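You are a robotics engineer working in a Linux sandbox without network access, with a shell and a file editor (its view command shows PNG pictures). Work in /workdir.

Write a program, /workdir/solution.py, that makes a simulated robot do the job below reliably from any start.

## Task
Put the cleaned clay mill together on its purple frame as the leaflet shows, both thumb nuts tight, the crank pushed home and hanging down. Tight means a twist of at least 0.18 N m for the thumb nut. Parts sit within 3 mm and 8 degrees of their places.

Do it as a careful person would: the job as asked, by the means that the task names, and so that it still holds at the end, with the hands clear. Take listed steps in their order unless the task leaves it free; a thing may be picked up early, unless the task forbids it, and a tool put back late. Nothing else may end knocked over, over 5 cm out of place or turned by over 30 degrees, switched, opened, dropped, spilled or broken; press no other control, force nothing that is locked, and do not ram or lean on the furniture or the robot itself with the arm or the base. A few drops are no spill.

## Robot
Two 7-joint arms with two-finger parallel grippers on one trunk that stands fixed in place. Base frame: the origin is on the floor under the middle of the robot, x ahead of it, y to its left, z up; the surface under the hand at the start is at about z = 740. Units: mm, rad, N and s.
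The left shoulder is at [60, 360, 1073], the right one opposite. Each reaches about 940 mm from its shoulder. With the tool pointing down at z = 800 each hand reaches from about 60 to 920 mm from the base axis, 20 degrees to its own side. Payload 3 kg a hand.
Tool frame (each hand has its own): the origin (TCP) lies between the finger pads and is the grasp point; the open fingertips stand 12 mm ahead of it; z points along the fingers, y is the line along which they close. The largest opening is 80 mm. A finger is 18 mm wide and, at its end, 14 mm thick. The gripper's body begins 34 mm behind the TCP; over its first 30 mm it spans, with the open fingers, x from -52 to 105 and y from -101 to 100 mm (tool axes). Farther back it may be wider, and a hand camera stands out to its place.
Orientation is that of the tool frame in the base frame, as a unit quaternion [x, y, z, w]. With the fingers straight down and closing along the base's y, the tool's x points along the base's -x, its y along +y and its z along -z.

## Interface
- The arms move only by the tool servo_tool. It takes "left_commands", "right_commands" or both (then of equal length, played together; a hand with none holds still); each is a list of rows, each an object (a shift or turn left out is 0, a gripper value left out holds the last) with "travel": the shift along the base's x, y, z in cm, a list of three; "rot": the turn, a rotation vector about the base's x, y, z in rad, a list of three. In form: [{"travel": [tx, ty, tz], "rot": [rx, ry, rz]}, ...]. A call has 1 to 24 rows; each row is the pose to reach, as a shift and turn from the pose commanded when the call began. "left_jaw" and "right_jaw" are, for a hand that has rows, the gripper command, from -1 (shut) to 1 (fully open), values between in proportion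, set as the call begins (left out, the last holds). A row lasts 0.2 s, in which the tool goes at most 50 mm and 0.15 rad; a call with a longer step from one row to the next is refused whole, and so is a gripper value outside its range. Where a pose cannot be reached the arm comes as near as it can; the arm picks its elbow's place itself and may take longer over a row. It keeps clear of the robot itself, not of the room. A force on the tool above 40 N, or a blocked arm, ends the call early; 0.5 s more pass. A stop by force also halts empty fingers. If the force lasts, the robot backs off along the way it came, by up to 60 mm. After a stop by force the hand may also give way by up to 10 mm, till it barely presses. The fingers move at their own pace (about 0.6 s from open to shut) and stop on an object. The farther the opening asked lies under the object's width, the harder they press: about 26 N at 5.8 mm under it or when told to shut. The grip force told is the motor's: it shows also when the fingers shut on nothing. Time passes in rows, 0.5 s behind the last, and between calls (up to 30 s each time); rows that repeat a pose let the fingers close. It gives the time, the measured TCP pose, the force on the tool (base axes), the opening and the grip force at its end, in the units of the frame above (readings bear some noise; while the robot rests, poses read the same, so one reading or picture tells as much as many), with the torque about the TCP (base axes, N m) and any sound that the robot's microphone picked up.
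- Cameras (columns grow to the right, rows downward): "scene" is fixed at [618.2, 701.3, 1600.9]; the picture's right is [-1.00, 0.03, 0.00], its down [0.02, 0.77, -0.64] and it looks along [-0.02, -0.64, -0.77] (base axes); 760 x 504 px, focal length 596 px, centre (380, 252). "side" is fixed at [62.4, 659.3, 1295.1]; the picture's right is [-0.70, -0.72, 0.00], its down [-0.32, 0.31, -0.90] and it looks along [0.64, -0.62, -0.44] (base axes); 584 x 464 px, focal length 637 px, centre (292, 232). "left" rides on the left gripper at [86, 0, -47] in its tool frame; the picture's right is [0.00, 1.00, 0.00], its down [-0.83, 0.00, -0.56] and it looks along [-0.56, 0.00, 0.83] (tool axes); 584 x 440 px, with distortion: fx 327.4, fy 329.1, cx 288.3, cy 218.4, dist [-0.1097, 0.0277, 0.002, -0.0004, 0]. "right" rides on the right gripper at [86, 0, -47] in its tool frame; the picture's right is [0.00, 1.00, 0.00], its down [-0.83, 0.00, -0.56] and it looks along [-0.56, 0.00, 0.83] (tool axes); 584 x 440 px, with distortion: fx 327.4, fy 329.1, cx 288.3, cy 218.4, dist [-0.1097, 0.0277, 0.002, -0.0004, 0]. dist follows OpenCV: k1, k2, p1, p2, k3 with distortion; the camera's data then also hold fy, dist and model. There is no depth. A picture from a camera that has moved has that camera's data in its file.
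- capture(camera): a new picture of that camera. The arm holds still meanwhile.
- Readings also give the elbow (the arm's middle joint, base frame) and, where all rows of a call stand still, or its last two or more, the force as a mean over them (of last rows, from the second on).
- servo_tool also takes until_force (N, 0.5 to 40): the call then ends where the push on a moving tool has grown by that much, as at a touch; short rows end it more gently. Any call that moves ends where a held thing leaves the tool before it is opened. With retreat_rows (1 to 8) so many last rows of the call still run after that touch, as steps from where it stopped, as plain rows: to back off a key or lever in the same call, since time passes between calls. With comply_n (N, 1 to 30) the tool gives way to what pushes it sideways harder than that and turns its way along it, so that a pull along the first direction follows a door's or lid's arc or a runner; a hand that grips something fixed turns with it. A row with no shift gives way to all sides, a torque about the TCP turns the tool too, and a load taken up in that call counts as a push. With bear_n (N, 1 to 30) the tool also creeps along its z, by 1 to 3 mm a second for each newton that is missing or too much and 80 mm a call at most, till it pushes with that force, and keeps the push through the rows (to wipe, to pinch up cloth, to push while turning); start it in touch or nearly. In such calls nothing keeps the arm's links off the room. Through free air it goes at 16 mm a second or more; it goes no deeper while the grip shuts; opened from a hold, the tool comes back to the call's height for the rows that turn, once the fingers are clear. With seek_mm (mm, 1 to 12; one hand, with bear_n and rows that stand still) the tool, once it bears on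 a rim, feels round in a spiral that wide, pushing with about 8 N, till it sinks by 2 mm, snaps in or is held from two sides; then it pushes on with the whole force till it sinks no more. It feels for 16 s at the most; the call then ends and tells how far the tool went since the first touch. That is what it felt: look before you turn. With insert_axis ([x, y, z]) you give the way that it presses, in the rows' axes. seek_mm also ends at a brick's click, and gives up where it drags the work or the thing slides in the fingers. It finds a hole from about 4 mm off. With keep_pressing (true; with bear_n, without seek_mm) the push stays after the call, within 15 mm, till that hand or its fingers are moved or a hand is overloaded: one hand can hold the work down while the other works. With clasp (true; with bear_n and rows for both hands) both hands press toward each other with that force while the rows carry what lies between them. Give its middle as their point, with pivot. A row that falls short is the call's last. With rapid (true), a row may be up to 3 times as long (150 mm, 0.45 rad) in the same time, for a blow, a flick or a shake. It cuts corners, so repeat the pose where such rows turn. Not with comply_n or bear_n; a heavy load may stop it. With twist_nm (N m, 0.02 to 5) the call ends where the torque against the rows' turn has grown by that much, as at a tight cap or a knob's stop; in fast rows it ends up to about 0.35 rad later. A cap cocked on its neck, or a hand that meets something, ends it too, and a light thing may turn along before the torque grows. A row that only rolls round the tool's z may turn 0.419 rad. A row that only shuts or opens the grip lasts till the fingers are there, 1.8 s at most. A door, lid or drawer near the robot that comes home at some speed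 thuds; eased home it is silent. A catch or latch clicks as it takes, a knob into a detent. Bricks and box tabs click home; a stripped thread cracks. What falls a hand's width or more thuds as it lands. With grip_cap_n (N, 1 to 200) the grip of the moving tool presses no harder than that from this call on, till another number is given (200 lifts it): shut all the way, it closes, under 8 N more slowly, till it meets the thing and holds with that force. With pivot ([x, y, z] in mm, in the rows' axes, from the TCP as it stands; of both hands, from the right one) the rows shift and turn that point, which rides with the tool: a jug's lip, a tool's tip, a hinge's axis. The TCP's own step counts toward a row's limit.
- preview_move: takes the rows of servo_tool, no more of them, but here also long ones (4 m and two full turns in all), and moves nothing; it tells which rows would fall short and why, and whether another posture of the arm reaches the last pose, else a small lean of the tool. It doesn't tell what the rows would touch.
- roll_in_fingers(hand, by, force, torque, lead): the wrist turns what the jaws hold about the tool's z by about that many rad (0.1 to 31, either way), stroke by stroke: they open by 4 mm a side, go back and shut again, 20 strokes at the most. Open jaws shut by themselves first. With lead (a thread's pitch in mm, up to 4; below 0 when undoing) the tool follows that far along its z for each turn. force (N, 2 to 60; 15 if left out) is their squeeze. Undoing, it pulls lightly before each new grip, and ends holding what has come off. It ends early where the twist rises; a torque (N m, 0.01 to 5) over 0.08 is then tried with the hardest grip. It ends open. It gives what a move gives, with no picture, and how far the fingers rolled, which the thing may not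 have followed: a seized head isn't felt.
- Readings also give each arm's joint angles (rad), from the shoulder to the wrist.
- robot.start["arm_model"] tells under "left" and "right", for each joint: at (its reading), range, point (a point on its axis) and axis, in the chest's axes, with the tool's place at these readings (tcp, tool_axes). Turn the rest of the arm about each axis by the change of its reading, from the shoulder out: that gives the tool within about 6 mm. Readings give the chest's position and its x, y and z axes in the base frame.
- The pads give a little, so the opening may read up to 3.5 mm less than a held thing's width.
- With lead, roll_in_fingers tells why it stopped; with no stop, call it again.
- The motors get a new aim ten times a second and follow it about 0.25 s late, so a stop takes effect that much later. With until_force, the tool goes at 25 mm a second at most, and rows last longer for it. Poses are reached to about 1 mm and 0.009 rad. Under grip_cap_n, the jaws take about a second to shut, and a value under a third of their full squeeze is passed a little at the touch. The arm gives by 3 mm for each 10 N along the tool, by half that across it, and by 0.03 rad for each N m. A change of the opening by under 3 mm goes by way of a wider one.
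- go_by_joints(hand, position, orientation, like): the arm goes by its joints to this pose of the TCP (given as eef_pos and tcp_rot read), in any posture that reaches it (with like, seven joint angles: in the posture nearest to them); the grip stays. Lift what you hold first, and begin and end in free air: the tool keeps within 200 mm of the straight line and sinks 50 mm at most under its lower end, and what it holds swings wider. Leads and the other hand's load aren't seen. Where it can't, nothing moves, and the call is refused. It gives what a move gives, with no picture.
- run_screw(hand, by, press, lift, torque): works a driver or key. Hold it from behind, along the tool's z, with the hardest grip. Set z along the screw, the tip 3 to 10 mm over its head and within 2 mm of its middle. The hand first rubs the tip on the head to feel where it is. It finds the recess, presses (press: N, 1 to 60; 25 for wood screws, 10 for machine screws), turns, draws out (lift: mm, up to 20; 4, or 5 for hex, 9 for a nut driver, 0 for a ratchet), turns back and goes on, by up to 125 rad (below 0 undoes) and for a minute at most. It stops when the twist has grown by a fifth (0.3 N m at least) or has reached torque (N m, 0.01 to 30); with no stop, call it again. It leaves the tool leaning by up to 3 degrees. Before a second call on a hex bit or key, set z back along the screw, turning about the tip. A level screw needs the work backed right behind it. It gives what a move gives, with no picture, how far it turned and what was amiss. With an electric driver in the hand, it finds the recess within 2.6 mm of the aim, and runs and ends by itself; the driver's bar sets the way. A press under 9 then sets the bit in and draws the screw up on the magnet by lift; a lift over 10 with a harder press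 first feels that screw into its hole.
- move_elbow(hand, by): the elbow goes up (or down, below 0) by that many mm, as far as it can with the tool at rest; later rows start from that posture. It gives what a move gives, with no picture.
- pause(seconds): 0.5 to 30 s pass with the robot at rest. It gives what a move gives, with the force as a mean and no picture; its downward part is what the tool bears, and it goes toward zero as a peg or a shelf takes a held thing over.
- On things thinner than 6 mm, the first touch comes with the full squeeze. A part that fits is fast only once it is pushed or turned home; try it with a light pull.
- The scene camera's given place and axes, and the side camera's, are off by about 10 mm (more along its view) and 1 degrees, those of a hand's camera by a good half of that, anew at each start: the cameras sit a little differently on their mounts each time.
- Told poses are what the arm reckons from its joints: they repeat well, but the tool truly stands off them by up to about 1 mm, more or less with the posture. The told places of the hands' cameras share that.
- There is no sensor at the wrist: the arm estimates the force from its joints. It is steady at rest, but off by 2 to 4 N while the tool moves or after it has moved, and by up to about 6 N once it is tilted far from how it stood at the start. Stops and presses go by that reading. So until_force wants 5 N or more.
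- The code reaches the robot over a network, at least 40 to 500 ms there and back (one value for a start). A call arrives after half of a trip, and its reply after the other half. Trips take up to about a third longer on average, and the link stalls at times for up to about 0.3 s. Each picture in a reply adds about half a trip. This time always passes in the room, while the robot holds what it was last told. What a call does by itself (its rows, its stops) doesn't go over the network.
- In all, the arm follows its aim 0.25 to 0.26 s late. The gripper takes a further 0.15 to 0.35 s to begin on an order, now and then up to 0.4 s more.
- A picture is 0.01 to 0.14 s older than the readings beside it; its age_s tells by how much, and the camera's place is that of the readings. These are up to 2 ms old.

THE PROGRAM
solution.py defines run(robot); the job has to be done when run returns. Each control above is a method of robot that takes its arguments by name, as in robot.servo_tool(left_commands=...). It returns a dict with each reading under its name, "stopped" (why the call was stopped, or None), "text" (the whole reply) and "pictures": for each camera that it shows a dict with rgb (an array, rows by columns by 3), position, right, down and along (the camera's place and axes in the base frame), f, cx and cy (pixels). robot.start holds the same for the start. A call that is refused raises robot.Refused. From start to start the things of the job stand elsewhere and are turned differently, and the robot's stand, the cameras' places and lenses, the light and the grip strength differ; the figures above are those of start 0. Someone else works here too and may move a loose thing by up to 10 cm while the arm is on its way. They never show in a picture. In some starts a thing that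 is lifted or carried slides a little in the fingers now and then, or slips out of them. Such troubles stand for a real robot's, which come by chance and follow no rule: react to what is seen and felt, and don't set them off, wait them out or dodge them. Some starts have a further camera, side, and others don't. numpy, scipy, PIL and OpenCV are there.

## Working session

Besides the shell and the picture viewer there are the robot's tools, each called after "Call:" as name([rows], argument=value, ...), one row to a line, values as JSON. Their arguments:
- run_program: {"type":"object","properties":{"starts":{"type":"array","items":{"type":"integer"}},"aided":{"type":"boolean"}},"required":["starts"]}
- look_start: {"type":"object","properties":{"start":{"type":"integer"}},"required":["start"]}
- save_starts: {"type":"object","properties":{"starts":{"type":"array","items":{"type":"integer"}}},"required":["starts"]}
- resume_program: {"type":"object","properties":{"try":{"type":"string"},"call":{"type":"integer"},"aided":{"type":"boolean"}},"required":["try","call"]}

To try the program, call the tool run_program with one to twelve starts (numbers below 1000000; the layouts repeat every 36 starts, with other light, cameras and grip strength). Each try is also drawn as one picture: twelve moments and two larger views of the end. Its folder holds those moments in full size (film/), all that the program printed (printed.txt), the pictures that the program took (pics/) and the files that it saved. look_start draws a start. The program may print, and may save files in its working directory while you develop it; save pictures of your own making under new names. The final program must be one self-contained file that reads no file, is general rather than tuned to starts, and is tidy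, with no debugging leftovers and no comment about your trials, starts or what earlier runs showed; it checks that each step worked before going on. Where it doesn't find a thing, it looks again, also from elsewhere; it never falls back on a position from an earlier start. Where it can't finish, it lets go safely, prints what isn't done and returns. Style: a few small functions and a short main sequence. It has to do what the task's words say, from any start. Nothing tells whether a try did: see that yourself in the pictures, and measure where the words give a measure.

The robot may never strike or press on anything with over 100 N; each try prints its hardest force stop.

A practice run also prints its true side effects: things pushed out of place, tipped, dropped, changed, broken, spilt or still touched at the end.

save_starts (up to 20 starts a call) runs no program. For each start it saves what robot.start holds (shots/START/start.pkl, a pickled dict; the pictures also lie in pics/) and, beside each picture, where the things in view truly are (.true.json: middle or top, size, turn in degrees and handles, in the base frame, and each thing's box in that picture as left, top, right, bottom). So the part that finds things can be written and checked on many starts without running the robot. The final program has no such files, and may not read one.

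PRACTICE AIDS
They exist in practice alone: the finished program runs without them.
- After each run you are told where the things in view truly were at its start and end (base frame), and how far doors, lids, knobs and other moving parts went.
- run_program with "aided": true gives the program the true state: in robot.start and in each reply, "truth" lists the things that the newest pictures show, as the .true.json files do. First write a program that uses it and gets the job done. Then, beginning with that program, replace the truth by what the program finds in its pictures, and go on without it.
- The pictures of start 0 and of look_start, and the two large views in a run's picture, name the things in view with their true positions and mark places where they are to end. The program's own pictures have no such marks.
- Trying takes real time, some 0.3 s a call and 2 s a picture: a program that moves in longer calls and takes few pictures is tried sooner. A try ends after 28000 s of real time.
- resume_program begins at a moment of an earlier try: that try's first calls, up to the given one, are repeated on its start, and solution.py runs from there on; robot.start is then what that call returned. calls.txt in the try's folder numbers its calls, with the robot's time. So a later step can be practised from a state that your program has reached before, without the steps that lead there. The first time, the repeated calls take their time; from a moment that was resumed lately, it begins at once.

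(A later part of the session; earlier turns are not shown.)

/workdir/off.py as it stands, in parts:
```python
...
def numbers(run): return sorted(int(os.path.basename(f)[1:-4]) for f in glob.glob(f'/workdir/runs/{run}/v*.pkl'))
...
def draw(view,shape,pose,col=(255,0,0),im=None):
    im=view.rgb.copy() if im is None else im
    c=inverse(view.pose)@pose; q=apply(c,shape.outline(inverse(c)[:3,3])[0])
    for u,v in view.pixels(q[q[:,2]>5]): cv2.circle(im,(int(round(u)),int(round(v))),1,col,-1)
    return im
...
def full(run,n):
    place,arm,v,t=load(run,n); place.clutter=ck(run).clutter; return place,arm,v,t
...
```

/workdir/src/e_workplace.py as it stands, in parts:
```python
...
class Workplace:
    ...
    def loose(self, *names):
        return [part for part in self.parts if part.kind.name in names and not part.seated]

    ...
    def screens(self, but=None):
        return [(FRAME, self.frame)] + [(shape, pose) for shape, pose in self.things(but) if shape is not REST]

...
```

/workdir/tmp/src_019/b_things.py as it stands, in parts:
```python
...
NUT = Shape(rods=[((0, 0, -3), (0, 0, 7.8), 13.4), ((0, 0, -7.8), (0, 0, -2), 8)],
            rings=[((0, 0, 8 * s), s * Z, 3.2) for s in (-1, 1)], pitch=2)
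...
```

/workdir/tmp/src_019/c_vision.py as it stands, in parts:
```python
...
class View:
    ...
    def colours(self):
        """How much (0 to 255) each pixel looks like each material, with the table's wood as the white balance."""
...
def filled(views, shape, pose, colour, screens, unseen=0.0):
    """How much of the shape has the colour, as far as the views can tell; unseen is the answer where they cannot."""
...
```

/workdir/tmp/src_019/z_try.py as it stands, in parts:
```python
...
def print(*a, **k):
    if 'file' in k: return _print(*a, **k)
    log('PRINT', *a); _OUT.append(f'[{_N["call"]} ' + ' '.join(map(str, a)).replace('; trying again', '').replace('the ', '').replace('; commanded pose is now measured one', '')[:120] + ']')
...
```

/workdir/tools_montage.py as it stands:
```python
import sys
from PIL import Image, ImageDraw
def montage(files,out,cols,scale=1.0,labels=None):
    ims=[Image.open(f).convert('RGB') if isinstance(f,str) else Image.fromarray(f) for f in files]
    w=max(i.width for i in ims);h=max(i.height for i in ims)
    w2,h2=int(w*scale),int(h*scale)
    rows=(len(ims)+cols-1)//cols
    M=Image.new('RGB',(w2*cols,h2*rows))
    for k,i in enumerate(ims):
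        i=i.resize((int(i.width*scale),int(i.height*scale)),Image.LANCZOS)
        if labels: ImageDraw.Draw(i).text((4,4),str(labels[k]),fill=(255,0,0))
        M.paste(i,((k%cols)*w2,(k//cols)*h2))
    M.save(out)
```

Call:
run_program(starts=[118,119,121,122,123,125,126,128,129,130,132,142], aided=true)

```text
start 118: the program ran to its end; ended at 1252 s after 402 calls; force stops 0; side effects: none; picture: runs/020_start118/film.png
truly, at the start (base frame, mm): steel roller middle [640.0, 182.0, 763.0], turned -154.0 degrees; scraper plate middle [548.0, 137.0, 771.0], turned -64.0 degrees; bearing cover middle [609.0, -61.0, 745.0], turned -161.0 degrees; steel roller middle [691.0, 208.0, 763.0], turned 26.0 degrees; scraper plate middle [588.0, 157.0, 771.0], turned -64.0 degrees; bearing cover middle [661.0, -327.0, 745.0], turned 168.0 degrees; catch tray middle [808.0, -270.0, 749.0], turned 3.0 degrees; crank handle middle [572.0, -342.0, 749.0], turned -72.0 degrees; thumb nut middle [506.0, -128.0, 748.0], turned -86.0 degrees; thumb nut middle [769.0, -389.0, 748.0], turned 10.0 degrees; drying rest middle [620.0, 172.0, 750.0], turned -64.0 degrees; pink round bead middle [685.0, -494.0, 756.0], turned -159.0 degrees; pen blank middle [795.0, -505.0, 822.0], turned -90.0 degrees; black daisy bead middle [625.0, -517.0, 759.0], turned 127.0 degrees; yellow drum bead middle [685.0, -540.0, 757.0], turned 164.0 degrees
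truly, at the end (base frame, mm): steel roller middle [691.0, -99.0, 831.0], turned -180.0 degrees; scraper plate middle [747.0, -100.0, 823.0], turned -90.0 degrees; bearing cover middle [704.0, -188.0, 851.0], turned 90.0 degrees; steel roller middle [719.0, -100.0, 831.0], turned 0.0 degrees; scraper plate middle [663.0, -99.0, 823.0], turned -90.0 degrees; bearing cover middle [706.0, -12.0, 851.0], turned 90.0 degrees; catch tray middle [705.0, -100.0, 755.0], turned 90.0 degrees; crank handle middle [690.0, -212.0, 800.0], turned -90.0 degrees; thumb nut middle [705.0, -12.0, 864.0], turned -139.0 degrees; thumb nut middle [705.0, -188.0, 864.0], turned 98.0 degrees; black daisy bead middle [625.0, -517.0, 759.0], turned 127.0 degrees; silver end cap middle [625.0, -563.0, 756.0], turned 90.0 degrees; bead board middle [655.0, -540.0, 748.0], turned -90.0 degrees; pink round bead middle [685.0, -494.0, 756.0], turned -159.0 degrees; yellow drum bead middle [685.0, -540.0, 757.0], turned 164.0 degrees; purple round bead middle [685.0, -586.0, 757.0], turned 90.0 degrees
tra rol rol scr scr [169 cover slipped out of fingers] cov [222 right arm was stopped on its way: stopped in row 11 (right hand): held thing left tool] cov nut [315 right arm was stopped on its way: stopped in row 15 (right hand): held thing left tool] nut cra cpu 127 rss 285

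start 119: the program ran to its end; ended at 1238 s after 377 calls; force stops 0; side effects: none; picture: runs/020_start119/film.png
truly, at the start (base frame, mm): steel roller middle [719.0, 200.0, 763.0], turned 169.0 degrees; scraper plate middle [618.0, 220.0, 771.0], turned -101.0 degrees; bearing cover middle [453.0, -181.0, 745.0], turned 94.0 degrees; steel roller middle [775.0, 189.0, 763.0], turned -11.0 degrees; scraper plate middle [663.0, 211.0, 771.0], turned -101.0 degrees; bearing cover middle [505.0, -4.0, 745.0], turned 6.0 degrees; catch tray middle [760.0, -304.0, 749.0], turned -28.0 degrees; crank handle middle [597.0, -315.0, 749.0], turned -110.0 degrees; thumb nut middle [513.0, 193.0, 748.0], turned 161.0 degrees; thumb nut middle [607.0, -32.0, 748.0], turned 92.0 degrees; drying rest middle [697.0, 204.0, 750.0], turned -101.0 degrees; pink round bead middle [685.0, -444.0, 756.0], turned -159.0 degrees; black daisy bead middle [625.0, -467.0, 759.0], turned 127.0 degrees; pen blank middle [795.0, -455.0, 822.0], turned -90.0 degrees; yellow drum bead middle [685.0, -490.0, 757.0], turned 164.0 degrees; bead board middle [655.0, -490.0, 748.0], turned -90.0 degrees
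truly, at the end (base frame, mm): steel roller middle [719.0, -50.0, 831.0], turned 0.0 degrees; scraper plate middle [747.0, -49.0, 823.0], turned -90.0 degrees; bearing cover middle [705.0, -138.0, 851.0], turned -90.0 degrees; steel roller middle [691.0, -50.0, 831.0], turned -180.0 degrees; scraper plate middle [663.0, -50.0, 823.0], turned -90.0 degrees; bearing cover middle [705.0, 37.0, 851.0], turned -90.0 degrees; catch tray middle [705.0, -50.0, 755.0], turned -90.0 degrees; crank handle middle [690.0, -162.0, 800.0], turned -90.0 degrees; thumb nut middle [705.0, 38.0, 864.0], turned 89.0 degrees; thumb nut middle [705.0, -138.0, 864.0], turned 53.0 degrees; black daisy bead middle [625.0, -467.0, 759.0], turned 127.0 degrees; silver end cap middle [625.0, -513.0, 756.0], turned 90.0 degrees; bead board middle [655.0, -490.0, 748.0], turned -90.0 degrees; yellow drum bead middle [685.0, -490.0, 757.0], turned 164.0 degrees; pink round bead middle [685.0, -444.0, 756.0], turned -159.0 degrees; purple round bead middle [685.0, -536.0, 757.0], turned 90.0 degrees
tra rol rol scr scr cov cov nut nut cra cpu 85 rss 282

start 121: the program ran to its end; ended at 1083 s after 386 calls; force stops 0; side effects: none; picture: runs/020_start121/film.png
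truly, at the start (base frame, mm): steel roller middle [656.0, 243.0, 763.0], turned -159.0 degrees; scraper plate middle [560.0, 206.0, 771.0], turned -69.0 degrees; bearing cover middle [489.0, -45.0, 745.0], turned 18.0 degrees; steel roller middle [709.0, 264.0, 763.0], turned 21.0 degrees; scraper plate middle [602.0, 223.0, 771.0], turned -69.0 degrees; bearing cover middle [769.0, -242.0, 745.0], turned 8.0 degrees; catch tray middle [927.0, -232.0, 749.0], turned -24.0 degrees; crank handle middle [575.0, -254.0, 749.0], turned -89.0 degrees; thumb nut middle [496.0, -206.0, 748.0], turned -4.0 degrees; thumb nut middle [665.0, -163.0, 748.0], turned 86.0 degrees; drying rest middle [635.0, 235.0, 750.0], turned -69.0 degrees; leaflet middle [893.0, 72.0, 873.0], turned -83.0 degrees; black daisy bead middle [625.0, -417.0, 759.0], turned 127.0 degrees; pink round bead middle [685.0, -394.0, 756.0], turned -159.0 degrees; silver end cap middle [625.0, -463.0, 756.0], turned 90.0 degrees; bead board middle [655.0, -440.0, 748.0], turned -90.0 degrees
truly, at the end (base frame, mm): steel roller middle [692.0, 0.0, 831.0], turned 180.0 degrees; scraper plate middle [747.0, 0.0, 823.0], turned -90.0 degrees; bearing cover middle [705.0, 88.0, 851.0], turned 91.0 degrees; steel roller middle [718.0, 0.0, 831.0], turned 0.0 degrees; scraper plate middle [663.0, 0.0, 823.0], turned -90.0 degrees; bearing cover middle [705.0, -87.0, 851.0], turned 90.0 degrees; catch tray middle [706.0, 1.0, 755.0], turned -90.0 degrees; crank handle middle [691.0, -112.0, 800.0], turned -90.0 degrees; thumb nut middle [705.0, -88.0, 864.0], turned -146.0 degrees; thumb nut middle [705.0, 88.0, 864.0], turned -43.0 degrees; silver end cap middle [625.0, -463.0, 756.0], turned 90.0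 degrees; black daisy bead middle [625.0, -417.0, 759.0], turned 127.0 degrees; bead board middle [655.0, -440.0, 748.0], turned -90.0 degrees; purple round bead middle [685.0, -486.0, 757.0], turned 90.0 degrees; yellow drum bead middle [685.0, -440.0, 757.0], turned 164.0 degrees; pink round bead middle [685.0, -394.0, 756.0], turned -159.0 degrees
tra rol rol scr scr cov cov [219 left arm was stopped on its way: stopped in row 12 (left hand): held thing left tool] [241 nut was not between fingers] nut nut cra cpu 99 rss 282

start 122: the program ran to its end; ended at 2532 s after 940 calls; force stops 0; side effects: none; picture: runs/020_start122/film.png
truly, at the start (base frame, mm): steel roller middle [716.0, 161.0, 763.0], turned -150.0 degrees; scraper plate middle [627.0, 110.0, 771.0], turned -60.0 degrees; bearing cover middle [489.0, -118.0, 745.0], turned 75.0 degrees; steel roller middle [765.0, 190.0, 763.0], turned 30.0 degrees; scraper plate middle [666.0, 132.0, 771.0], turned -60.0 degrees; bearing cover middle [604.0, -174.0, 745.0], turned -136.0 degrees; catch tray middle [847.0, -340.0, 749.0], turned 60.0 degrees; crank handle middle [630.0, -373.0, 749.0], turned -64.0 degrees; thumb nut middle [616.0, -16.0, 748.0], turned -106.0 degrees; thumb nut middle [494.0, -294.0, 748.0], turned -92.0 degrees; black daisy bead middle [625.0, -517.0, 759.0], turned 127.0 degrees; pink round bead middle [685.0, -494.0, 756.0], turned -159.0 degrees; drying rest middle [696.0, 150.0, 750.0], turned -60.0 degrees; bead board middle [655.0, -540.0, 748.0], turned -90.0 degrees; yellow drum bead middle [685.0, -540.0, 757.0], turned 164.0 degrees; silver end cap middle [625.0, -563.0, 756.0], turned 90.0 degrees
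truly, at the end (base frame, mm): steel roller middle [719.0, -100.0, 831.0], turned 0.0 degrees; scraper plate middle [747.0, -100.0, 823.0], turned -90.0 degrees; bearing cover middle [704.0, -12.0, 851.0], turned 90.0 degrees; steel roller middle [692.0, -100.0, 831.0], turned -180.0 degrees; scraper plate middle [663.0, -100.0, 823.0], turned -90.0 degrees; bearing cover middle [705.0, -187.0, 851.0], turned -90.0 degrees; catch tray middle [705.0, -100.0, 755.0], turned 90.0 degrees; crank handle middle [520.0, 36.0, 749.0], turned 90.0 degrees; thumb nut middle [705.0, -188.0, 864.0], turned -8.0 degrees; thumb nut middle [705.0, -12.0, 864.0], turned -106.0 degrees; black daisy bead middle [625.0, -517.0, 759.0], turned 127.0 degrees; silver end cap middle [625.0, -563.0, 756.0], turned 90.0 degrees; bead board middle [655.0, -540.0, 748.0], turned -90.0 degrees; pink round bead middle [685.0, -494.0, 756.0], turned -159.0 degrees; yellow drum bead middle [685.0, -540.0, 757.0], turned 164.0 degrees; purple round bead middle [685.0, -586.0, 757.0], turned 90.0 degrees
tra rol rol scr scr cov cov nut nut [361 crank could not be taken in a fitting way] [413 crank could not be taken in a fitting way] [464 crank could not be taken in a fitting way] [517 crank could not be taken in a fitting way] [568 crank could not be taken in a fitting way] [620 crank could not be taken in a fitting way] [673 crank could not be taken in a fitting way] [726 crank could not be taken in a fitting way] [779 crank could not be taken in a fitting way] [832 crank could not be taken in a fitting way] [884 crank could not be taken in a fitting way] [937 crank could not be taken in a fitting way] [938 giving up: too many mishaps in one step. Not in place: crank] cpu 209 rss 281

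start 123: the program ran to its end; ended at 482 s after 241 calls; force stops 0; side effects: none; picture: runs/020_start123/film.png
truly, at the start (base frame, mm): steel roller middle [742.0, 326.0, 763.0], turned -176.0 degrees; scraper plate middle [639.0, 318.0, 771.0], turned -86.0 degrees; bearing cover middle [705.0, -133.0, 745.0], turned 66.0 degrees; steel roller middle [798.0, 330.0, 763.0], turned 4.0 degrees; scraper plate middle [684.0, 321.0, 771.0], turned -86.0 degrees; bearing cover middle [716.0, -247.0, 745.0], turned 33.0 degrees; catch tray middle [925.0, -190.0, 749.0], turned 60.0 degrees; crank handle middle [584.0, -125.0, 749.0], turned -107.0 degrees; thumb nut middle [619.0, 185.0, 748.0], turned -139.0 degrees; thumb nut middle [578.0, 64.0, 748.0], turned -16.0 degrees; drying rest middle [719.0, 324.0, 750.0], turned -86.0 degrees; black daisy bead middle [625.0, -367.0, 759.0], turned 127.0 degrees; pink round bead middle [685.0, -344.0, 756.0], turned -159.0 degrees; pen blank middle [795.0, -355.0, 822.0], turned -90.0 degrees; yellow drum bead middle [685.0, -390.0, 757.0], turned 164.0 degrees; bead board middle [655.0, -390.0, 748.0], turned -90.0 degrees
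truly, at the end (base frame, mm): steel roller middle [742.0, 326.0, 763.0], turned -176.0 degrees; scraper plate middle [639.0, 318.0, 771.0], turned -86.0 degrees; bearing cover middle [705.0, -133.0, 745.0], turned 66.0 degrees; steel roller middle [798.0, 330.0, 763.0], turned 4.0 degrees; scraper plate middle [684.0, 321.0, 771.0], turned -86.0 degrees; bearing cover middle [716.0, -247.0, 745.0], turned 33.0 degrees; catch tray middle [708.0, 49.0, 757.0], turned -90.0 degrees; crank handle middle [584.0, -125.0, 749.0], turned -107.0 degrees; thumb nut middle [619.0, 185.0, 748.0], turned -139.0 degrees; thumb nut middle [578.0, 64.0, 748.0], turned -16.0 degrees; silver end cap middle [625.0, -413.0, 756.0], turned 90.0 degrees; black daisy bead middle [625.0, -367.0, 759.0], turned 127.0 degrees; bead board middle [655.0, -390.0, 748.0], turned -90.0 degrees; purple round bead middle [685.0, -436.0, 757.0], turned 90.0 degrees; yellow drum bead middle [685.0, -390.0, 757.0], turned 164.0 degrees; pink round bead middle [685.0, -344.0, 756.0], turned -159.0 degrees
[61 tray did not go in] [75 tray did not go in] [85 tray did not go in] [99 tray did not go in] [113 tray did not go in] [125 tray did not go in] [137 tray did not go in] [148 tray did not go in] [169 tray does not sit in its place] [195 tray does not sit in its place] [217 tray does not sit in its place] [238 tray does not sit in its place] [239 giving up: too many mishaps in one step. Not in place: tray, cover, cover, roller, roller, crank, scraper, scraper, nut,] cpu 72 rss 282

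start 125: the program ran to its end; ended at 1066 s after 378 calls; force stops 0; side effects: none; picture: runs/020_start125/film.png
truly, at the start (base frame, mm): steel roller middle [731.0, 229.0, 763.0], turned 166.0 degrees; scraper plate middle [631.0, 254.0, 771.0], turned -104.0 degrees; bearing cover middle [727.0, -265.0, 745.0], turned -68.0 degrees; steel roller middle [786.0, 215.0, 763.0], turned -14.0 degrees; scraper plate middle [674.0, 243.0, 771.0], turned -104.0 degrees; bearing cover middle [400.0, -109.0, 745.0], turned -176.0 degrees; catch tray middle [929.0, -226.0, 749.0], turned 94.0 degrees; crank handle middle [601.0, -244.0, 749.0], turned -71.0 degrees; thumb nut middle [501.0, -51.0, 748.0], turned 70.0 degrees; thumb nut middle [692.0, -188.0, 748.0], turned 98.0 degrees; drying rest middle [709.0, 235.0, 750.0], turned -104.0 degrees; leaflet middle [942.0, 106.0, 873.0], turned -90.0 degrees; black daisy bead middle [625.0, -417.0, 759.0], turned 127.0 degrees; pink round bead middle [685.0, -394.0, 756.0], turned -159.0 degrees
truly, at the end (base frame, mm): steel roller middle [719.0, 0.0, 831.0], turned 180.0 degrees; scraper plate middle [663.0, 1.0, 823.0], turned -90.0 degrees; bearing cover middle [706.0, -88.0, 851.0], turned 90.0 degrees; steel roller middle [692.0, 0.0, 831.0], turned 180.0 degrees; scraper plate middle [747.0, 1.0, 823.0], turned -90.0 degrees; bearing cover middle [706.0, 88.0, 851.0], turned 90.0 degrees; catch tray middle [705.0, 1.0, 755.0], turned -90.0 degrees; crank handle middle [690.0, -112.0, 800.0], turned -91.0 degrees; thumb nut middle [705.0, 88.0, 864.0], turned -5.0 degrees; thumb nut middle [705.0, -88.0, 864.0], turned -58.0 degrees; silver end cap middle [625.0, -463.0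, 756.0], turned 90.0 degrees; black daisy bead middle [625.0, -417.0, 759.0], turned 127.0 degrees; bead board middle [655.0, -440.0, 748.0], turned -90.0 degrees; purple round bead middle [685.0, -486.0, 757.0], turned 90.0 degrees; yellow drum bead middle [685.0, -440.0, 757.0], turned 164.0 degrees; pink round bead middle [685.0, -394.0, 756.0], turned -159.0 degrees
tra rol rol scr scr cov cov nut nut cra cpu 104 rss 285

start 126: the program ran to its end; ended at 1044 s after 341 calls; force stops 0; side effects: none; picture: runs/020_start126/film.png
truly, at the start (base frame, mm): steel roller middle [648.0, 285.0, 763.0], turned -150.0 degrees; scraper plate middle [559.0, 234.0, 771.0], turned -60.0 degrees; bearing cover middle [502.0, -42.0, 745.0], turned -81.0 degrees; steel roller middle [697.0, 314.0, 763.0], turned 30.0 degrees; scraper plate middle [598.0, 257.0, 771.0], turned -60.0 degrees; bearing cover middle [581.0, -168.0, 745.0], turned 90.0 degrees; catch tray middle [858.0, -231.0, 749.0], turned -162.0 degrees; crank handle middle [707.0, -176.0, 749.0], turned -79.0 degrees; thumb nut middle [534.0, 113.0, 748.0], turned -99.0 degrees; thumb nut middle [491.0, 22.0, 748.0], turned -132.0 degrees; drying rest middle [628.0, 274.0, 750.0], turned -60.0 degrees; pen blank middle [795.0, -355.0, 822.0], turned -90.0 degrees; pink round bead middle [685.0, -344.0, 756.0], turned -159.0 degrees; black daisy bead middle [625.0, -367.0, 759.0], turned 127.0 degrees; yellow drum bead middle [685.0, -390.0, 757.0], turned 164.0 degrees; bead board middle [655.0, -390.0, 748.0], turned -90.0 degrees
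truly, at the end (base frame, mm): steel roller middle [691.0, 51.0, 831.0], turned 0.0 degrees; scraper plate middle [663.0, 50.0, 823.0], turned -90.0 degrees; bearing cover middle [705.0, 138.0, 851.0], turned 90.0 degrees; steel roller middle [719.0, 50.0, 831.0], turned -180.0 degrees; scraper plate middle [747.0, 51.0, 823.0], turned -90.0 degrees; bearing cover middle [706.0, -38.0, 851.0], turned 89.0 degrees; catch tray middle [706.0, 51.0, 755.0], turned -90.0 degrees; crank handle middle [690.0, -62.0, 800.0], turned -90.0 degrees; thumb nut middle [705.0, 138.0, 864.0], turned 6.0 degrees; thumb nut middle [705.0, -38.0, 864.0], turned 33.0 degrees; silver end cap middle [625.0, -413.0, 756.0], turned 90.0 degrees; black daisy bead middle [625.0, -367.0, 759.0], turned 127.0 degrees; bead board middle [655.0, -390.0, 748.0], turned -90.0 degrees; purple round bead middle [685.0, -436.0, 757.0], turned 90.0 degrees; yellow drum bead middle [685.0, -390.0, 757.0], turned 164.0 degrees; pink round bead middle [685.0, -344.0, 756.0], turned -159.0 degrees
tra rol rol scr scr cov cov nut nut cra cpu 91 rss 284

start 128: the program ran to its end; ended at 1017 s after 341 calls; force stops 0; side effects: none; picture: runs/020_start128/film.png
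truly, at the start (base frame, mm): steel roller middle [692.0, 289.0, 763.0], turned -174.0 degrees; scraper plate middle [590.0, 277.0, 771.0], turned -84.0 degrees; bearing cover middle [520.0, -35.0, 745.0], turned -111.0 degrees; steel roller middle [749.0, 295.0, 763.0], turned 6.0 degrees; scraper plate middle [634.0, 282.0, 771.0], turned -84.0 degrees; bearing cover middle [679.0, -207.0, 745.0], turned 12.0 degrees; catch tray middle [845.0, -157.0, 749.0], turned 92.0 degrees; crank handle middle [579.0, -199.0, 749.0], turned -83.0 degrees; thumb nut middle [557.0, 147.0, 748.0], turned -7.0 degrees; thumb nut middle [490.0, 216.0, 748.0], turned 85.0 degrees; pink round bead middle [685.0, -344.0, 756.0], turned -159.0 degrees; pen blank middle [795.0, -355.0, 822.0], turned -90.0 degrees; black daisy bead middle [625.0, -367.0, 759.0], turned 127.0 degrees; yellow drum bead middle [685.0, -390.0, 757.0], turned 164.0 degrees; drying rest middle [670.0, 286.0, 750.0], turned -84.0 degrees; bead board middle [655.0, -390.0, 748.0], turned -90.0 degrees
truly, at the end (base frame, mm): steel roller middle [692.0, 50.0, 831.0], turned 180.0 degrees; scraper plate middle [663.0, 51.0, 823.0], turned -90.0 degrees; bearing cover middle [705.0, 138.0, 851.0], turned -90.0 degrees; steel roller middle [718.0, 50.0, 831.0], turned 0.0 degrees; scraper plate middle [747.0, 51.0, 823.0], turned -90.0 degrees; bearing cover middle [705.0, -38.0, 851.0], turned -90.0 degrees; catch tray middle [705.0, 50.0, 755.0], turned 90.0 degrees; crank handle middle [690.0, -62.0, 800.0], turned -91.0 degrees; thumb nut middle [705.0, 138.0, 864.0], turned 43.0 degrees; thumb nut middle [705.0, -38.0, 864.0], turned 16.0 degrees; silver end cap middle [625.0, -413.0, 756.0],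 turned 90.0 degrees; black daisy bead middle [625.0, -367.0, 759.0], turned 127.0 degrees; bead board middle [655.0, -390.0, 748.0], turned -90.0 degrees; purple round bead middle [685.0, -436.0, 757.0], turned 90.0 degrees; yellow drum bead middle [685.0, -390.0, 757.0], turned 164.0 degrees; pink round bead middle [685.0, -344.0, 756.0], turned -159.0 degrees
tra rol rol scr scr cov cov nut nut [306 crank slipped out of fingers] cra cpu 84 rss 285

start 129: the program ran to its end; ended at 944 s after 346 calls; force stops 0; side effects: none; picture: runs/020_start129/film.png
truly, at the start (base frame, mm): steel roller middle [725.0, 251.0, 763.0], turned -163.0 degrees; scraper plate middle [626.0, 221.0, 771.0], turned -73.0 degrees; bearing cover middle [654.0, -244.0, 745.0], turned 71.0 degrees; steel roller middle [779.0, 267.0, 763.0], turned 17.0 degrees; scraper plate middle [669.0, 234.0, 771.0], turned -73.0 degrees; bearing cover middle [509.0, -350.0, 745.0], turned -87.0 degrees; catch tray middle [905.0, -358.0, 749.0], turned 123.0 degrees; crank handle middle [505.0, -267.0, 749.0], turned -108.0 degrees; thumb nut middle [453.0, -19.0, 748.0], turned 171.0 degrees; thumb nut middle [527.0, 73.0, 748.0], turned 161.0 degrees; drying rest middle [703.0, 244.0, 750.0], turned -73.0 degrees; black daisy bead middle [625.0, -467.0, 759.0], turned 127.0 degrees
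truly, at the end (base frame, mm): steel roller middle [718.0, -50.0, 831.0], turned 0.0 degrees; scraper plate middle [663.0, -50.0, 823.0], turned -90.0 degrees; bearing cover middle [705.0, -137.0, 851.0], turned -90.0 degrees; steel roller middle [691.0, -51.0, 831.0], turned -180.0 degrees; scraper plate middle [747.0, -50.0, 823.0], turned -90.0 degrees; bearing cover middle [704.0, 37.0, 851.0], turned 90.0 degrees; catch tray middle [705.0, -50.0, 755.0], turned -90.0 degrees; crank handle middle [691.0, -162.0, 800.0], turned -90.0 degrees; thumb nut middle [705.0, -138.0, 864.0], turned 100.0 degrees; thumb nut middle [705.0, 38.0, 864.0], turned 148.0 degrees; black daisy bead middle [625.0, -467.0, 759.0], turned 127.0 degrees; silver end cap middle [625.0, -513.0, 756.0], turned 90.0 degrees; bead board middle [655.0, -490.0, 748.0], turned -90.0 degrees; yellow drum bead middle [685.0, -490.0, 757.0], turned 164.0 degrees; pink round bead middle [685.0, -444.0, 756.0], turned -159.0 degrees; purple round bead middle [685.0, -536.0, 757.0], turned 90.0 degrees
tra rol rol scr scr cov cov nut nut cra cpu 80 rss 277

start 130: the program ran to its end; ended at 952 s after 320 calls; force stops 0; side effects: none; picture: runs/020_start130/film.png
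truly, at the start (base frame, mm): steel roller middle [710.0, 293.0, 763.0], turned -146.0 degrees; scraper plate middle [624.0, 236.0, 771.0], turned -56.0 degrees; bearing cover middle [548.0, -37.0, 745.0], turned 134.0 degrees; steel roller middle [757.0, 325.0, 763.0], turned 34.0 degrees; scraper plate middle [661.0, 261.0, 771.0], turned -56.0 degrees; bearing cover middle [672.0, -286.0, 745.0], turned 175.0 degrees; catch tray middle [776.0, -238.0, 749.0], turned -51.0 degrees; crank handle middle [591.0, -216.0, 749.0], turned -80.0 degrees; thumb nut middle [593.0, -295.0, 748.0], turned -42.0 degrees; thumb nut middle [606.0, -125.0, 748.0], turned -172.0 degrees; drying rest middle [691.0, 281.0, 750.0], turned -56.0 degrees; pink round bead middle [685.0, -394.0, 756.0], turned -159.0 degrees; black daisy bead middle [625.0, -417.0, 759.0], turned 127.0 degrees; pen blank middle [795.0, -405.0, 822.0], turned -90.0 degrees; yellow drum bead middle [685.0, -440.0, 757.0], turned 164.0 degrees; bead board middle [655.0, -440.0, 748.0], turned -90.0 degrees
truly, at the end (base frame, mm): steel roller middle [719.0, 1.0, 831.0], turned 180.0 degrees; scraper plate middle [747.0, 1.0, 823.0], turned -90.0 degrees; bearing cover middle [705.0, 88.0, 851.0], turned -90.0 degrees; steel roller middle [691.0, 0.0, 831.0], turned 0.0 degrees; scraper plate middle [663.0, 1.0, 823.0], turned -90.0 degrees; bearing cover middle [706.0, -88.0, 851.0], turned 91.0 degrees; catch tray middle [705.0, 1.0, 755.0], turned 90.0 degrees; crank handle middle [690.0, -112.0, 800.0], turned -91.0 degrees; thumb nut middle [705.0, -88.0, 864.0], turned 131.0 degrees; thumb nut middle [705.0, 88.0, 864.0], turned -37.0 degrees; silver end cap middle [625.0, -463.0, 756.0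], turned 90.0 degrees; black daisy bead middle [625.0, -417.0, 759.0], turned 127.0 degrees; bead board middle [655.0, -440.0, 748.0], turned -90.0 degrees; purple round bead middle [685.0, -486.0, 757.0], turned 90.0 degrees; yellow drum bead middle [685.0, -440.0, 757.0], turned 164.0 degrees; pink round bead middle [685.0, -394.0, 756.0], turned -159.0 degrees
tra rol rol scr scr cov cov nut nut cra cpu 80 rss 277

start 132: the program ran to its end; ended at 1953 s after 782 calls; force stops 0; side effects: none; picture: runs/020_start132/film.png
truly, at the start (base frame, mm): steel roller middle [622.0, 127.0, 763.0], turned -149.0 degrees; scraper plate middle [534.0, 75.0, 771.0], turned -59.0 degrees; bearing cover middle [755.0, -339.0, 745.0], turned 143.0 degrees; steel roller middle [671.0, 156.0, 763.0], turned 31.0 degrees; scraper plate middle [572.0, 98.0, 771.0], turned -59.0 degrees; bearing cover middle [614.0, -248.0, 745.0], turned -129.0 degrees; catch tray middle [933.0, -287.0, 749.0], turned 31.0 degrees; crank handle middle [616.0, -379.0, 749.0], turned -70.0 degrees; thumb nut middle [399.0, -274.0, 748.0], turned 69.0 degrees; thumb nut middle [570.0, -160.0, 748.0], turned -169.0 degrees; drying rest middle [603.0, 116.0, 750.0], turned -59.0 degrees; leaflet middle [902.0, 43.0, 873.0], turned -81.0 degrees; black daisy bead middle [625.0, -517.0, 759.0], turned 127.0 degrees; pink round bead middle [685.0, -494.0, 756.0], turned -159.0 degrees; silver end cap middle [625.0, -563.0, 756.0], turned 90.0 degrees; bead board middle [655.0, -540.0, 748.0], turned -90.0 degrees
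truly, at the end (base frame, mm): steel roller middle [719.0, -100.0, 831.0], turned 0.0 degrees; scraper plate middle [663.0, -99.0, 823.0], turned -90.0 degrees; bearing cover middle [705.0, -12.0, 851.0], turned 90.0 degrees; steel roller middle [692.0, -99.0, 831.0], turned -180.0 degrees; scraper plate middle [747.0, -100.0, 823.0], turned -90.0 degrees; bearing cover middle [706.0, -188.0, 851.0], turned -90.0 degrees; catch tray middle [705.0, -99.0, 755.0], turned 90.0 degrees; crank handle middle [460.0, -44.0, 749.0], turned 90.0 degrees; thumb nut middle [705.0, -188.0, 864.0], turned -22.0 degrees; thumb nut middle [705.0, -12.0, 864.0], turned 123.0 degrees; black daisy bead middle [625.0, -517.0, 759.0], turned 127.0 degrees; silver end cap middle [625.0, -563.0, 756.0], turned 90.0 degrees; bead board middle [655.0, -540.0, 748.0], turned -90.0 degrees; pink round bead middle [685.0, -494.0, 756.0], turned -159.0 degrees; yellow drum bead middle [685.0, -540.0, 757.0], turned 164.0 degrees; purple round bead middle [685.0, -586.0, 757.0], turned 90.0 degrees
tra rol rol scr scr cov cov nut nut [318 crank slipped out of fingers] [350 left arm was stopped on its way: stopped in row 6 (left hand): held thing left tool] [409 crank could not be taken in a fitting way] [450 crank slipped out of fingers] [507 crank could not be taken in a fitting way] [552 crank could not be taken in a fitting way] [571 crank slipped out of fingers] [630 crank could not be taken in a fitting way] [650 crank slipped out of fingers] [710 crank could not be taken in a fitting way] [719 crank slipped out of fingers] [779 crank could not be taken in a fitting way] [780 giving up: too many mishaps in one step. Not in place: crank] cpu 211 rss 285

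start 142: the program ran to its end; ended at 1106 s after 431 calls; force stops 0; side effects: none; picture: runs/020_start142/film.png
truly, at the start (base frame, mm): steel roller middle [634.0, 161.0, 763.0], turned -146.0 degrees; scraper plate middle [549.0, 104.0, 771.0], turned -56.0 degrees; bearing cover middle [665.0, -228.0, 745.0], turned 108.0 degrees; steel roller middle [681.0, 193.0, 763.0], turned 34.0 degrees; scraper plate middle [586.0, 129.0, 771.0], turned -56.0 degrees; bearing cover middle [378.0, -193.0, 745.0], turned -43.0 degrees; catch tray middle [930.0, -240.0, 749.0], turned -29.0 degrees; crank handle middle [645.0, -340.0, 749.0], turned -75.0 degrees; thumb nut middle [547.0, -171.0, 748.0], turned -30.0 degrees; thumb nut middle [797.0, -198.0, 748.0], turned 58.0 degrees; drying rest middle [615.0, 149.0, 750.0], turned -56.0 degrees; leaflet middle [913.0, 97.0, 873.0], turned -88.0 degrees; black daisy bead middle [625.0, -467.0, 759.0], turned 127.0 degrees; pink round bead middle [685.0, -444.0, 756.0], turned -159.0 degrees; silver end cap middle [625.0, -513.0, 756.0], turned 90.0 degrees
truly, at the end (base frame, mm): steel roller middle [692.0, -49.0, 831.0], turned -180.0 degrees; scraper plate middle [747.0, -50.0, 823.0], turned -90.0 degrees; bearing cover middle [705.0, 39.0, 851.0], turned 90.0 degrees; steel roller middle [718.0, -49.0, 831.0], turned 0.0 degrees; scraper plate middle [663.0, -49.0, 823.0], turned -90.0 degrees; bearing cover middle [705.0, -138.0, 851.0], turned 90.0 degrees; catch tray middle [705.0, -50.0, 755.0], turned 90.0 degrees; crank handle middle [645.0, -340.0, 749.0], turned -75.0 degrees; thumb nut middle [705.0, 38.0, 864.0], turned 66.0 degrees; thumb nut middle [797.0,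 -198.0, 748.0], turned 58.0 degrees; black daisy bead middle [625.0, -467.0, 759.0], turned 127.0 degrees; silver end cap middle [625.0, -513.0, 756.0], turned 90.0 degrees; bead board middle [655.0, -490.0, 748.0], turned -90.0 degrees; yellow drum bead middle [685.0, -490.0, 757.0], turned 164.0 degrees; pink round bead middle [685.0, -444.0, 756.0], turned -159.0 degrees; purple round bead middle [685.0, -536.0, 757.0], turned 90.0 degrees
tra rol rol scr scr [168 cover is no longer where it was] cov [205 right arm was stopped on its way: stopped in row 7 (right hand): held thing left tool] cov nut [306 nut is no longer where it was] [317 nut is no longer where it was] [328 nut is no longer where it was] [339 nut is no longer where it was] [351 nut is no longer where it was] [362 nut is no longer where it was] [373 nut is no longer where it was] [385 nut is no longer where it was] [396 nut is no longer where it was] [407 nut is no longer where it was] [418 nut is no longer where it was] [429 nut is no longer where it was] [430 giving up: too many mishaps in one step. Not in place: crank, nut] cpu 156 rss 284
```

```bash
cd /workdir; ./lg.sh 020_start123 44 76 170; echo; ./lg.sh 020_start123 150 196 150 | grep -v "^#.*r \[" 
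```

```text
#44 t106 r 7r [0. 4.6 51.6] -> [399.5 -12.7 809.6] o 12.3 0.1
#45 t110 r 14r [0.7 -457. 240.6] -> [400.3 -470.7 1049.7] o 12.3 0.1
#46 t113 l 15r [79.7 -489.8 -237.3] {jaw: 0.73} -> [479.0 -20.1 812.6] o 69.0 0.0
 v47 TRAY sup 0.73 moved [-0.14 -0.08 -0.] [-0. 0. 0.18] at [469.86 -20.08 749.]
#48 t115 l 2r [-4.3 -0. -8.9] -> [475.7 -19.7 803.8] o 69.0 0.2
#49 t117 l 11r [-19.9 -0.2 -40.5] {uf: 8.0} -> [455.5 -20.4 763.6] o 69.0 0.0
#50 t120 l 5r [0. 0. 0.] {jaw: -1.0} -> [455.6 -20.3 763.7] o 57.1 37.5
#51 t121 l 5r [0. 0. 30.] -> [455.5 -20.1 793.7] o 57.1 37.0
 v52 TRUE tray in tool [-3.8 0.1 -1.4] 0.0 0 [770.0 788.0]
 v52 TRAY sup 0.86 moved [1.11 -0.47 1.67] [-0. 0.16 0.1] at [469.74 -19.95 779.93]
#53 t127 l 18r [99. 86.5 28.5] -> [554.3 66.8 822.2] o 57.1 36.8
#54 t130 l 12r [150. 0.2 -0.] -> [704.1 66.6 821.9] o 57.1 37.0
 v55 TRUE tray in tool [-4. -0.3 -1.3] -89.0 0 [798.0 816.0]
 v55 TRAY sup 0.91 moved [-0.26 -1.57 0.52] [0.15 -0.04 0.22] at [703.03 49.16 806.83]
#56 t132 l 4r [2. 2. -11.8] -> [706.9 68.7 810.5] o 57.1 37.4
 v57 TRUE tray in tool [-3.9 0. -1.7] -90.0 0 [787.0 805.0]
 v57 TRAY sup 0.91 moved [-0.35 -1.77 0.5] [0.09 -0. 0.09] at [705.81 50.91 795.6]
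#58 t134 l 2r [-0.1 0.3 -0.1] -> [706.9 68.7 810.5] o 57.1 37.2
#59 t139 l 22r [0. -0. -7.5] {uf: 14} -> [706.6 69.6 802.6] o 57.1 36.4
#60 t142 l 12r [0. -0. -32.5] {uf: 8} -> [707.1 69.0 772.4] F [-0.1 2.1 5.0] o 57.1 36.8
#61 t144 l 8r [-0. 0. 40.] -> [706.5 68.7 810.3] o 57.1 37.3
PRINT the tray did not go in; trying again
#62 t145 l 2r [0. 0. 20.] -> [706.2 68.8 830.1] o 57.1 36.9
#63 t148 l 7r [-2. -1.6 73.1] -> [704.8 67.4 903.1] o 57.1 37.1
#64 t150 l 7r [-0.1 -0. -80.] -> [704.1 67.6 823.1] o 57.1 37.0
 v65 TRUE tray in tool [-4.1 -0.1 -1.1] -90.0 0 [799.0 817.0]
 v65 TRAY sup 0.92 moved [-0.26 -1.59 0.51] [0.15 -0.04 0.23] at [702.06 50.15 807.93]
#66 t152 l 4r [2.9 1.3 -12.9] -> [707.1 68.7 810.3] o 57.1 36.7
 v67 TRUE tray in tool [-3.8 -0.1 -1.9] -90.0 0 [787.0 805.0]
 v67 TRAY sup 0.90 moved [-0.36 -1.77 0.47] [0.09 -0. 0.08] at [705.96 51.15 795.51]
#68 t153 l 2r [-0.9 0. -0.4] -> [706.4 68.4 810.3] o 57.1 36.8
 v69 TRUE tray in tool [-4. -0.4 -0.8] -90.0 0 [786.0 805.0]
 v69 TRAY sup 0.90 moved [-0.37 -1.76 0.49] [0.08 -0. 0.08] at [704.04 50.82 795.26]
#70 t155 l 2r [1.2 0. 0.3] -> [707.1 69.0 809.8] o 57.1 36.8
 v71 TRUE tray in tool [-4.3 -0.1 -1.5] -90.0 0 [786.0 804.0]
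 v71 TRAY sup 0.92 moved [-0.34 -1.77 0.44] [0.09 -0.01 0.1] at [706.33 51.39 794.87]
#72 t156 l 2r [-1.6 0. -0.1] -> [706.2 68.6 809.8] o 57.1 37.0
#73 t161 l 22r [0. -0. -7.5] {uf: 14} -> [706.2 68.4 802.3] o 57.1 36.5
#74 t164 l 12r [0. -0. -32.5] {uf: 8} -> [706.4 68.2 772.5] o 57.1 36.9
#75 t167 l 8r [-0. 0. 40.] -> [705.9 68.9 810.0] o 57.1 36.9
PRINT the tray did not go in; trying again
#76 t168 l 2r [0. 0. 20.] -> [706.2 69.2 830.4] o 57.1 36.9

 v152 TRUE tray in tool [-4.4 -0.1 -1.] -90.0 0 [799.0 818.0]
 v152 TRAY sup 0.92 moved [-0.26 -1.54 0.54] [0.15 -0.04 0.24] at [702.26 49.5 807.98]
 v154 TRUE tray in tool [-4.1 0.1 -1.3] -90.0 0 [787.0 805.0]
 v154 TRAY sup 0.90 moved [-0.35 -1.77 0.49] [0.08 -0.01 0.11] at [704.81 51.08 795.75]
 v161 TRAY sup 0.99 moved [2.99 -1.19 0.9] [-0.35 0.32 0.11] at [708.21 49.94 755.96]
#165 t336 r move_elbow {hand: right by: 100} -> [399.8 -469.6 1049.5] o 12.3 0.0 {right OOR: row 1}
PRINT the tray does not sit in its place; trying again
===== lost170 call 170 cpu 56
#174 t353 l move_elbow {hand: left by: 100} -> [632.3 -22.4 1019.1] o 80.0 0.0 {left OOR: row 1}
#177 t357 l move_elbow {hand: left by: 100} -> [604.9 78.2 1019.1] o 80.0 0.1 {left OOR: row 1}
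#180 t361 l move_elbow {hand: left by: 100} -> [687.7 152.9 1020.4] o 80.0 0.0 {left OOR: row 1}
FIND tray [173 176 179 182] rating 0.83 [706.49 50.04 754.81 -0.25 -0.74 0.86]
#183 t370 l move_elbow {hand: left by: 100} -> [789.7 110.5 1018.8] o 80.0 0.0 {left OOR: row 1}
 v186 TRAY sup 0.95 moved [2.79 -1.07 1.96] [0.02 0.85 0.24] at [708.01 50.06 757.02]
#189 t382 r move_elbow {hand: right by: 100} -> [682.5 11.4 942.3] o 80.0 0.0 {right OOR: row 1}
#193 t391 l move_elbow {hand: left by: 100} -> [660.2 58.7 942.7] o 80.0 0.1 {left OOR: row 1}
PRINT the tray does not sit in its place; trying again
===== lost196 call 196 cpu 62
```

```bash
cd /workdir && ./lg.sh 020_start142 303 330 170; grep FIND runs/020_start142/log.txt | head -12 | cut -c1-150
```

```text
#303 t809 l 14r [-261. 424.5 43.9] -> [399.1 470.0 1050.3] o 79.9 0.1
#304 t811 r move_elbow {hand: right by: 100} -> [399.8 -469.5 1050.0] o 79.6 0.1 {right OOR: row 1}
#305 t815 r 17r [397.9 270.5 -240.5] {jaw: -0.05} -> [797.8 -199.2 809.7] o 38.1 0.1
 v306 NUT sup 0.67 moved [-0.31 -0.14 -0.] [-0. -0. -0.] at [797.43 -199.12 747.94]
PRINT the nut is no longer where it was; trying again
#307 t818 r 6r [0. 0. 170.4] -> [797.5 -199.7 980.7] o 38.1 0.0
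===== lost307 call 307 cpu 98
#308 t822 r 20r [-73.4 73.3 39.2] {jaw: 1.0} -> [724.4 -126.1 1019.6] o 79.9 0.1
#310 t826 r 10r [-26.8 -99.9 -0.1] {jaw: 1.0} -> [698.2 -226.5 1019.1] o 79.9 0.0
#312 t829 r 11r [81.8 -75. 0.1] {jaw: 1.0} -> [780.0 -301.7 1019.6] o 79.9 0.0
#314 t833 r 12r [48.6 80.5 -16.4] {jaw: 1.0} -> [828.2 -220.9 1003.1] o 79.9 0.1
FIND nut [309 311 313 315] rating 0.96 [797.7 -198.73 747.98 -0. -0. 0.]
#316 t840 r 11r [-30.5 22. -193.5] {jaw: -0.05} -> [797.8 -198.9 809.2] o 37.7 0.0
 v317 NUT sup 0.67 moved [-0.2 -0.11 -0.] [-0. -0. -0.] at [797.5 -198.84 747.98]
PRINT the nut is no longer where it was; trying again
#318 t843 r 6r [0. 0. 170.5] -> [797.5 -198.6 980.1] o 37.7 0.0
===== lost318 call 318 cpu 103
#319 t848 r 20r [-73.3 73.1 39.3] {jaw: 1.0} -> [724.3 -125.3 1019.3] o 79.9 0.1
#321 t851 r 10r [-26.8 -100.1 0.] {jaw: 1.0} -> [697.1 -226.2 1019.0] o 79.9 0.0
#323 t854 r 11r [82.1 -75. 0.1] {jaw: 1.0} -> [779.9 -300.5 1019.3] o 79.9 0.1
#325 t858 r 12r [48.7 80.3 -16.3] {jaw: 1.0} -> [828.3 -220.1 1002.7] o 79.9 0.1
FIND nut [320 322 324 326] rating 0.95 [797.68 -198.64 747.99 -0. -0. 0.]
#327 t866 r 11r [-30.6 21.7 -193.4] {jaw: -0.05} -> [797.9 -198.4 810.0] o 38.4 0.0
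 v328 NUT sup 0.67 moved [-0.17 -0.21 -0.] [-0. -0. -0.] at [797.51 -198.85 747.99]
PRINT the nut is no longer where it was; trying again
#329 t868 r 6r [0. 0. 170.3] -> [797.7 -198.9 979.9] o 38.4 0.1
===== lost329 call 329 cpu 107
#330 t873 r 20r [-73.4 73. 39.4] {jaw: 1.0} -> [724.3 -125.5 1019.3] o 79.6 0.0
FIND tray [18, 20, 22, 24, 26, 28, 30, 32] rating 0.77 [ 931.07 -241.14  748.95   -0.     -0.   -119.47]
FIND cover [18, 20, 22, 24, 26, 28, 30, 32] rating 0.88 [ 666.1  -228.17  744.96    0.      0.     18.05]
FIND cover [18, 20, 22, 24, 26, 28, 30, 32] rating 0.84 [ 378.92 -192.81  745.03    0.     -0.     46.91]
FIND roller [18, 20, 22, 24, 26, 28, 30, 32] rating 0.65 [ 682.94  192.97  762.31    0.     -0.   -145.85]
FIND roller [18, 20, 22, 24, 26, 28, 30, 32] rating 0.57 [635.32 160.87 762.27  -0.    -0.    34.35]
FIND crank [18, 20, 22, 24, 26, 28, 30, 32] rating 0.69 [ 670.61 -318.78  748.74  -11.48   89.47   11.48]
FIND scraper [18, 20, 22, 24, 26, 28, 30, 32] rating 0.54 [587.71 128.75 770.49  -0.    -0.    33.89]
FIND scraper [18, 20, 22, 24, 26, 28, 30, 32] rating 0.44 [ 550.64  103.41  770.48    0.     -0.   -146.28]
FIND nut [18, 20, 22, 24, 26, 28, 30, 32] rating 0.77 [ 797.74 -198.98  747.95   -0.     -0.      0.  ]
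FIND nut [18, 20, 22, 24, 26, 28, 30, 32] rating 0.71 [ 548.05 -171.51  748.01   -0.     -0.      0.  ]
FIND cover [171, 173, 175, 177] rating 1.04 [ 582.05 -250.07  744.93    0.     -0.     18.33]
FIND cover [209, 212, 214, 216] rating 1.06 [ 378.72 -191.96  744.9    -0.      0.     40.33]
```

```bash
cd /workdir && cat > tmp/x.py <<'EOF'
from off import *
place,arm,v,t=full('020_start142',306)
part=[p for p in place.loose('nut')][0]
im=draw(v,NUT,part.pose)
print(filled([v],NUT,part.pose,'black',place.screens(part),1))
p2,a2,v2,t2=full('020_start123',161)
p3,a3,v3,t3=full('020_start123',numbers('020_start123')[6])
cv2.imwrite('tmp/a.png',np.vstack([np.hstack([im,np.dstack([v.colours['black']]*3)]),np.hstack([v2.rgb,v3.rgb])])[...,::-1])
print(p2.frame[:3,3],[a.frame[:3,3] for a in p2.arms])
EOF
python - < tmp/x.py; ./lg.sh 020_start123 146 161 170 | grep "^#"; grep -h -A3 "uf\|until_force': 14" runs/020_start{118,119,121,125,126,128}/log.txt | grep "32.5\]" | cut -c1-150
```

```text
#146 t297 l 12r [0. -0. -32.5] {uf: 8} -> [707.5 68.5 772.7] o 57.1 37.6 {stopped: " 12 (left hand): touch
#147 t299 l 3r [-0.3 0.4 -2.7] {uf: 10} -> [707.4 68.6 772.6] F [-0.1 0.6 5.2] o 57.1 36.5
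#148 t301 l 8r [-0. 0. 40.] -> [707.3 69.7 809.2] o 57.1 37.7
#149 t302 l 2r [0. 0. 20.] -> [706.6 69.4 829.9] o 57.1 37.1
#150 t306 l 7r [-2.7 -1.9 73.4] -> [704.3 67.6 903.6] o 57.1 36.4
#151 t308 l 7r [0. -0.1 -80.1] -> [703.9 66.8 823.3] o 57.1 37.0
#153 t310 l 4r [2.6 1.3 -12.9] -> [706.9 68.7 810.9] o 57.1 37.0
#155 t312 l 2r [0.4 0.2 -0.1] -> [706.7 68.7 810.8] o 57.1 36.1
#156 t317 l 22r [0. -0. -7.5] {uf: 14} -> [707.6 68.5 802.8] o 57.1 36.9
#157 t320 l 12r [0. -0. -32.5] {uf: 8} -> [708.1 68.1 772.4] F [-0.7 2.9 5.7] o 57.1 37.1
#158 t322 l 5r [0. 0. 0.] {jaw: 0.62} -> [708.1 68.0 772.3] o 65.1 0.1
#159 t324 l 7r [0. -3.5 52.2] -> [707.0 65.5 822.1] o 65.1 0.1
#160 t328 l 16r [-46.7 -6.3 119.9] {jaw: 1.0} -> [660.3 58.7 942.7] o 80.0 0.0
#59 t158 r 12r [ -0.   -0.  -32.5] {'until_force': 8} -> [705.1, -114.1, 769.9] F [-1.2, 1.0, -1.5] M [0.24, -0.14, 0.08] o 57.0 40.5 
#47 t112 r 12r [  0.    0.  -32.5] {'until_force': 8} -> [704.9, -65.6, 770.3] F [0.4, 1.6, 0.8] M [-0.12, 0.13, 0.08] o 57.2 22.4 
#63 t137 r 12r [  0.    0.  -32.5] {'until_force': 8} -> [706.9, 16.2, 770.7] F [0.8, -0.8, 1.2] M [-0.01, 0.14, 0.01] o 57.0 27.5 
#64 t167 r 12r [ -0.   -0.  -32.5] {'until_force': 8} -> [704.8, 17.1, 770.9] F [-0.9, 3.9, 2.4] M [-0.29, 0.04, -0.05] o 57.2 29.8 
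#54 t147 r 12r [  0.   -0.  -32.5] {'until_force': 8} -> [705.1, 66.8, 769.8] F [0.2, 0.7, 1.4] M [-0.21, 0.04, 0.0] o 57.1 35.9 
#61 t150 l 12r [ -0.    0.  -32.5] {'until_force': 8} -> [704.9, 64.7, 769.3] F [-1.5, 2.1, 0.9] M [-0.45, -0.27, -0.1] o 57.2 24.8 
```

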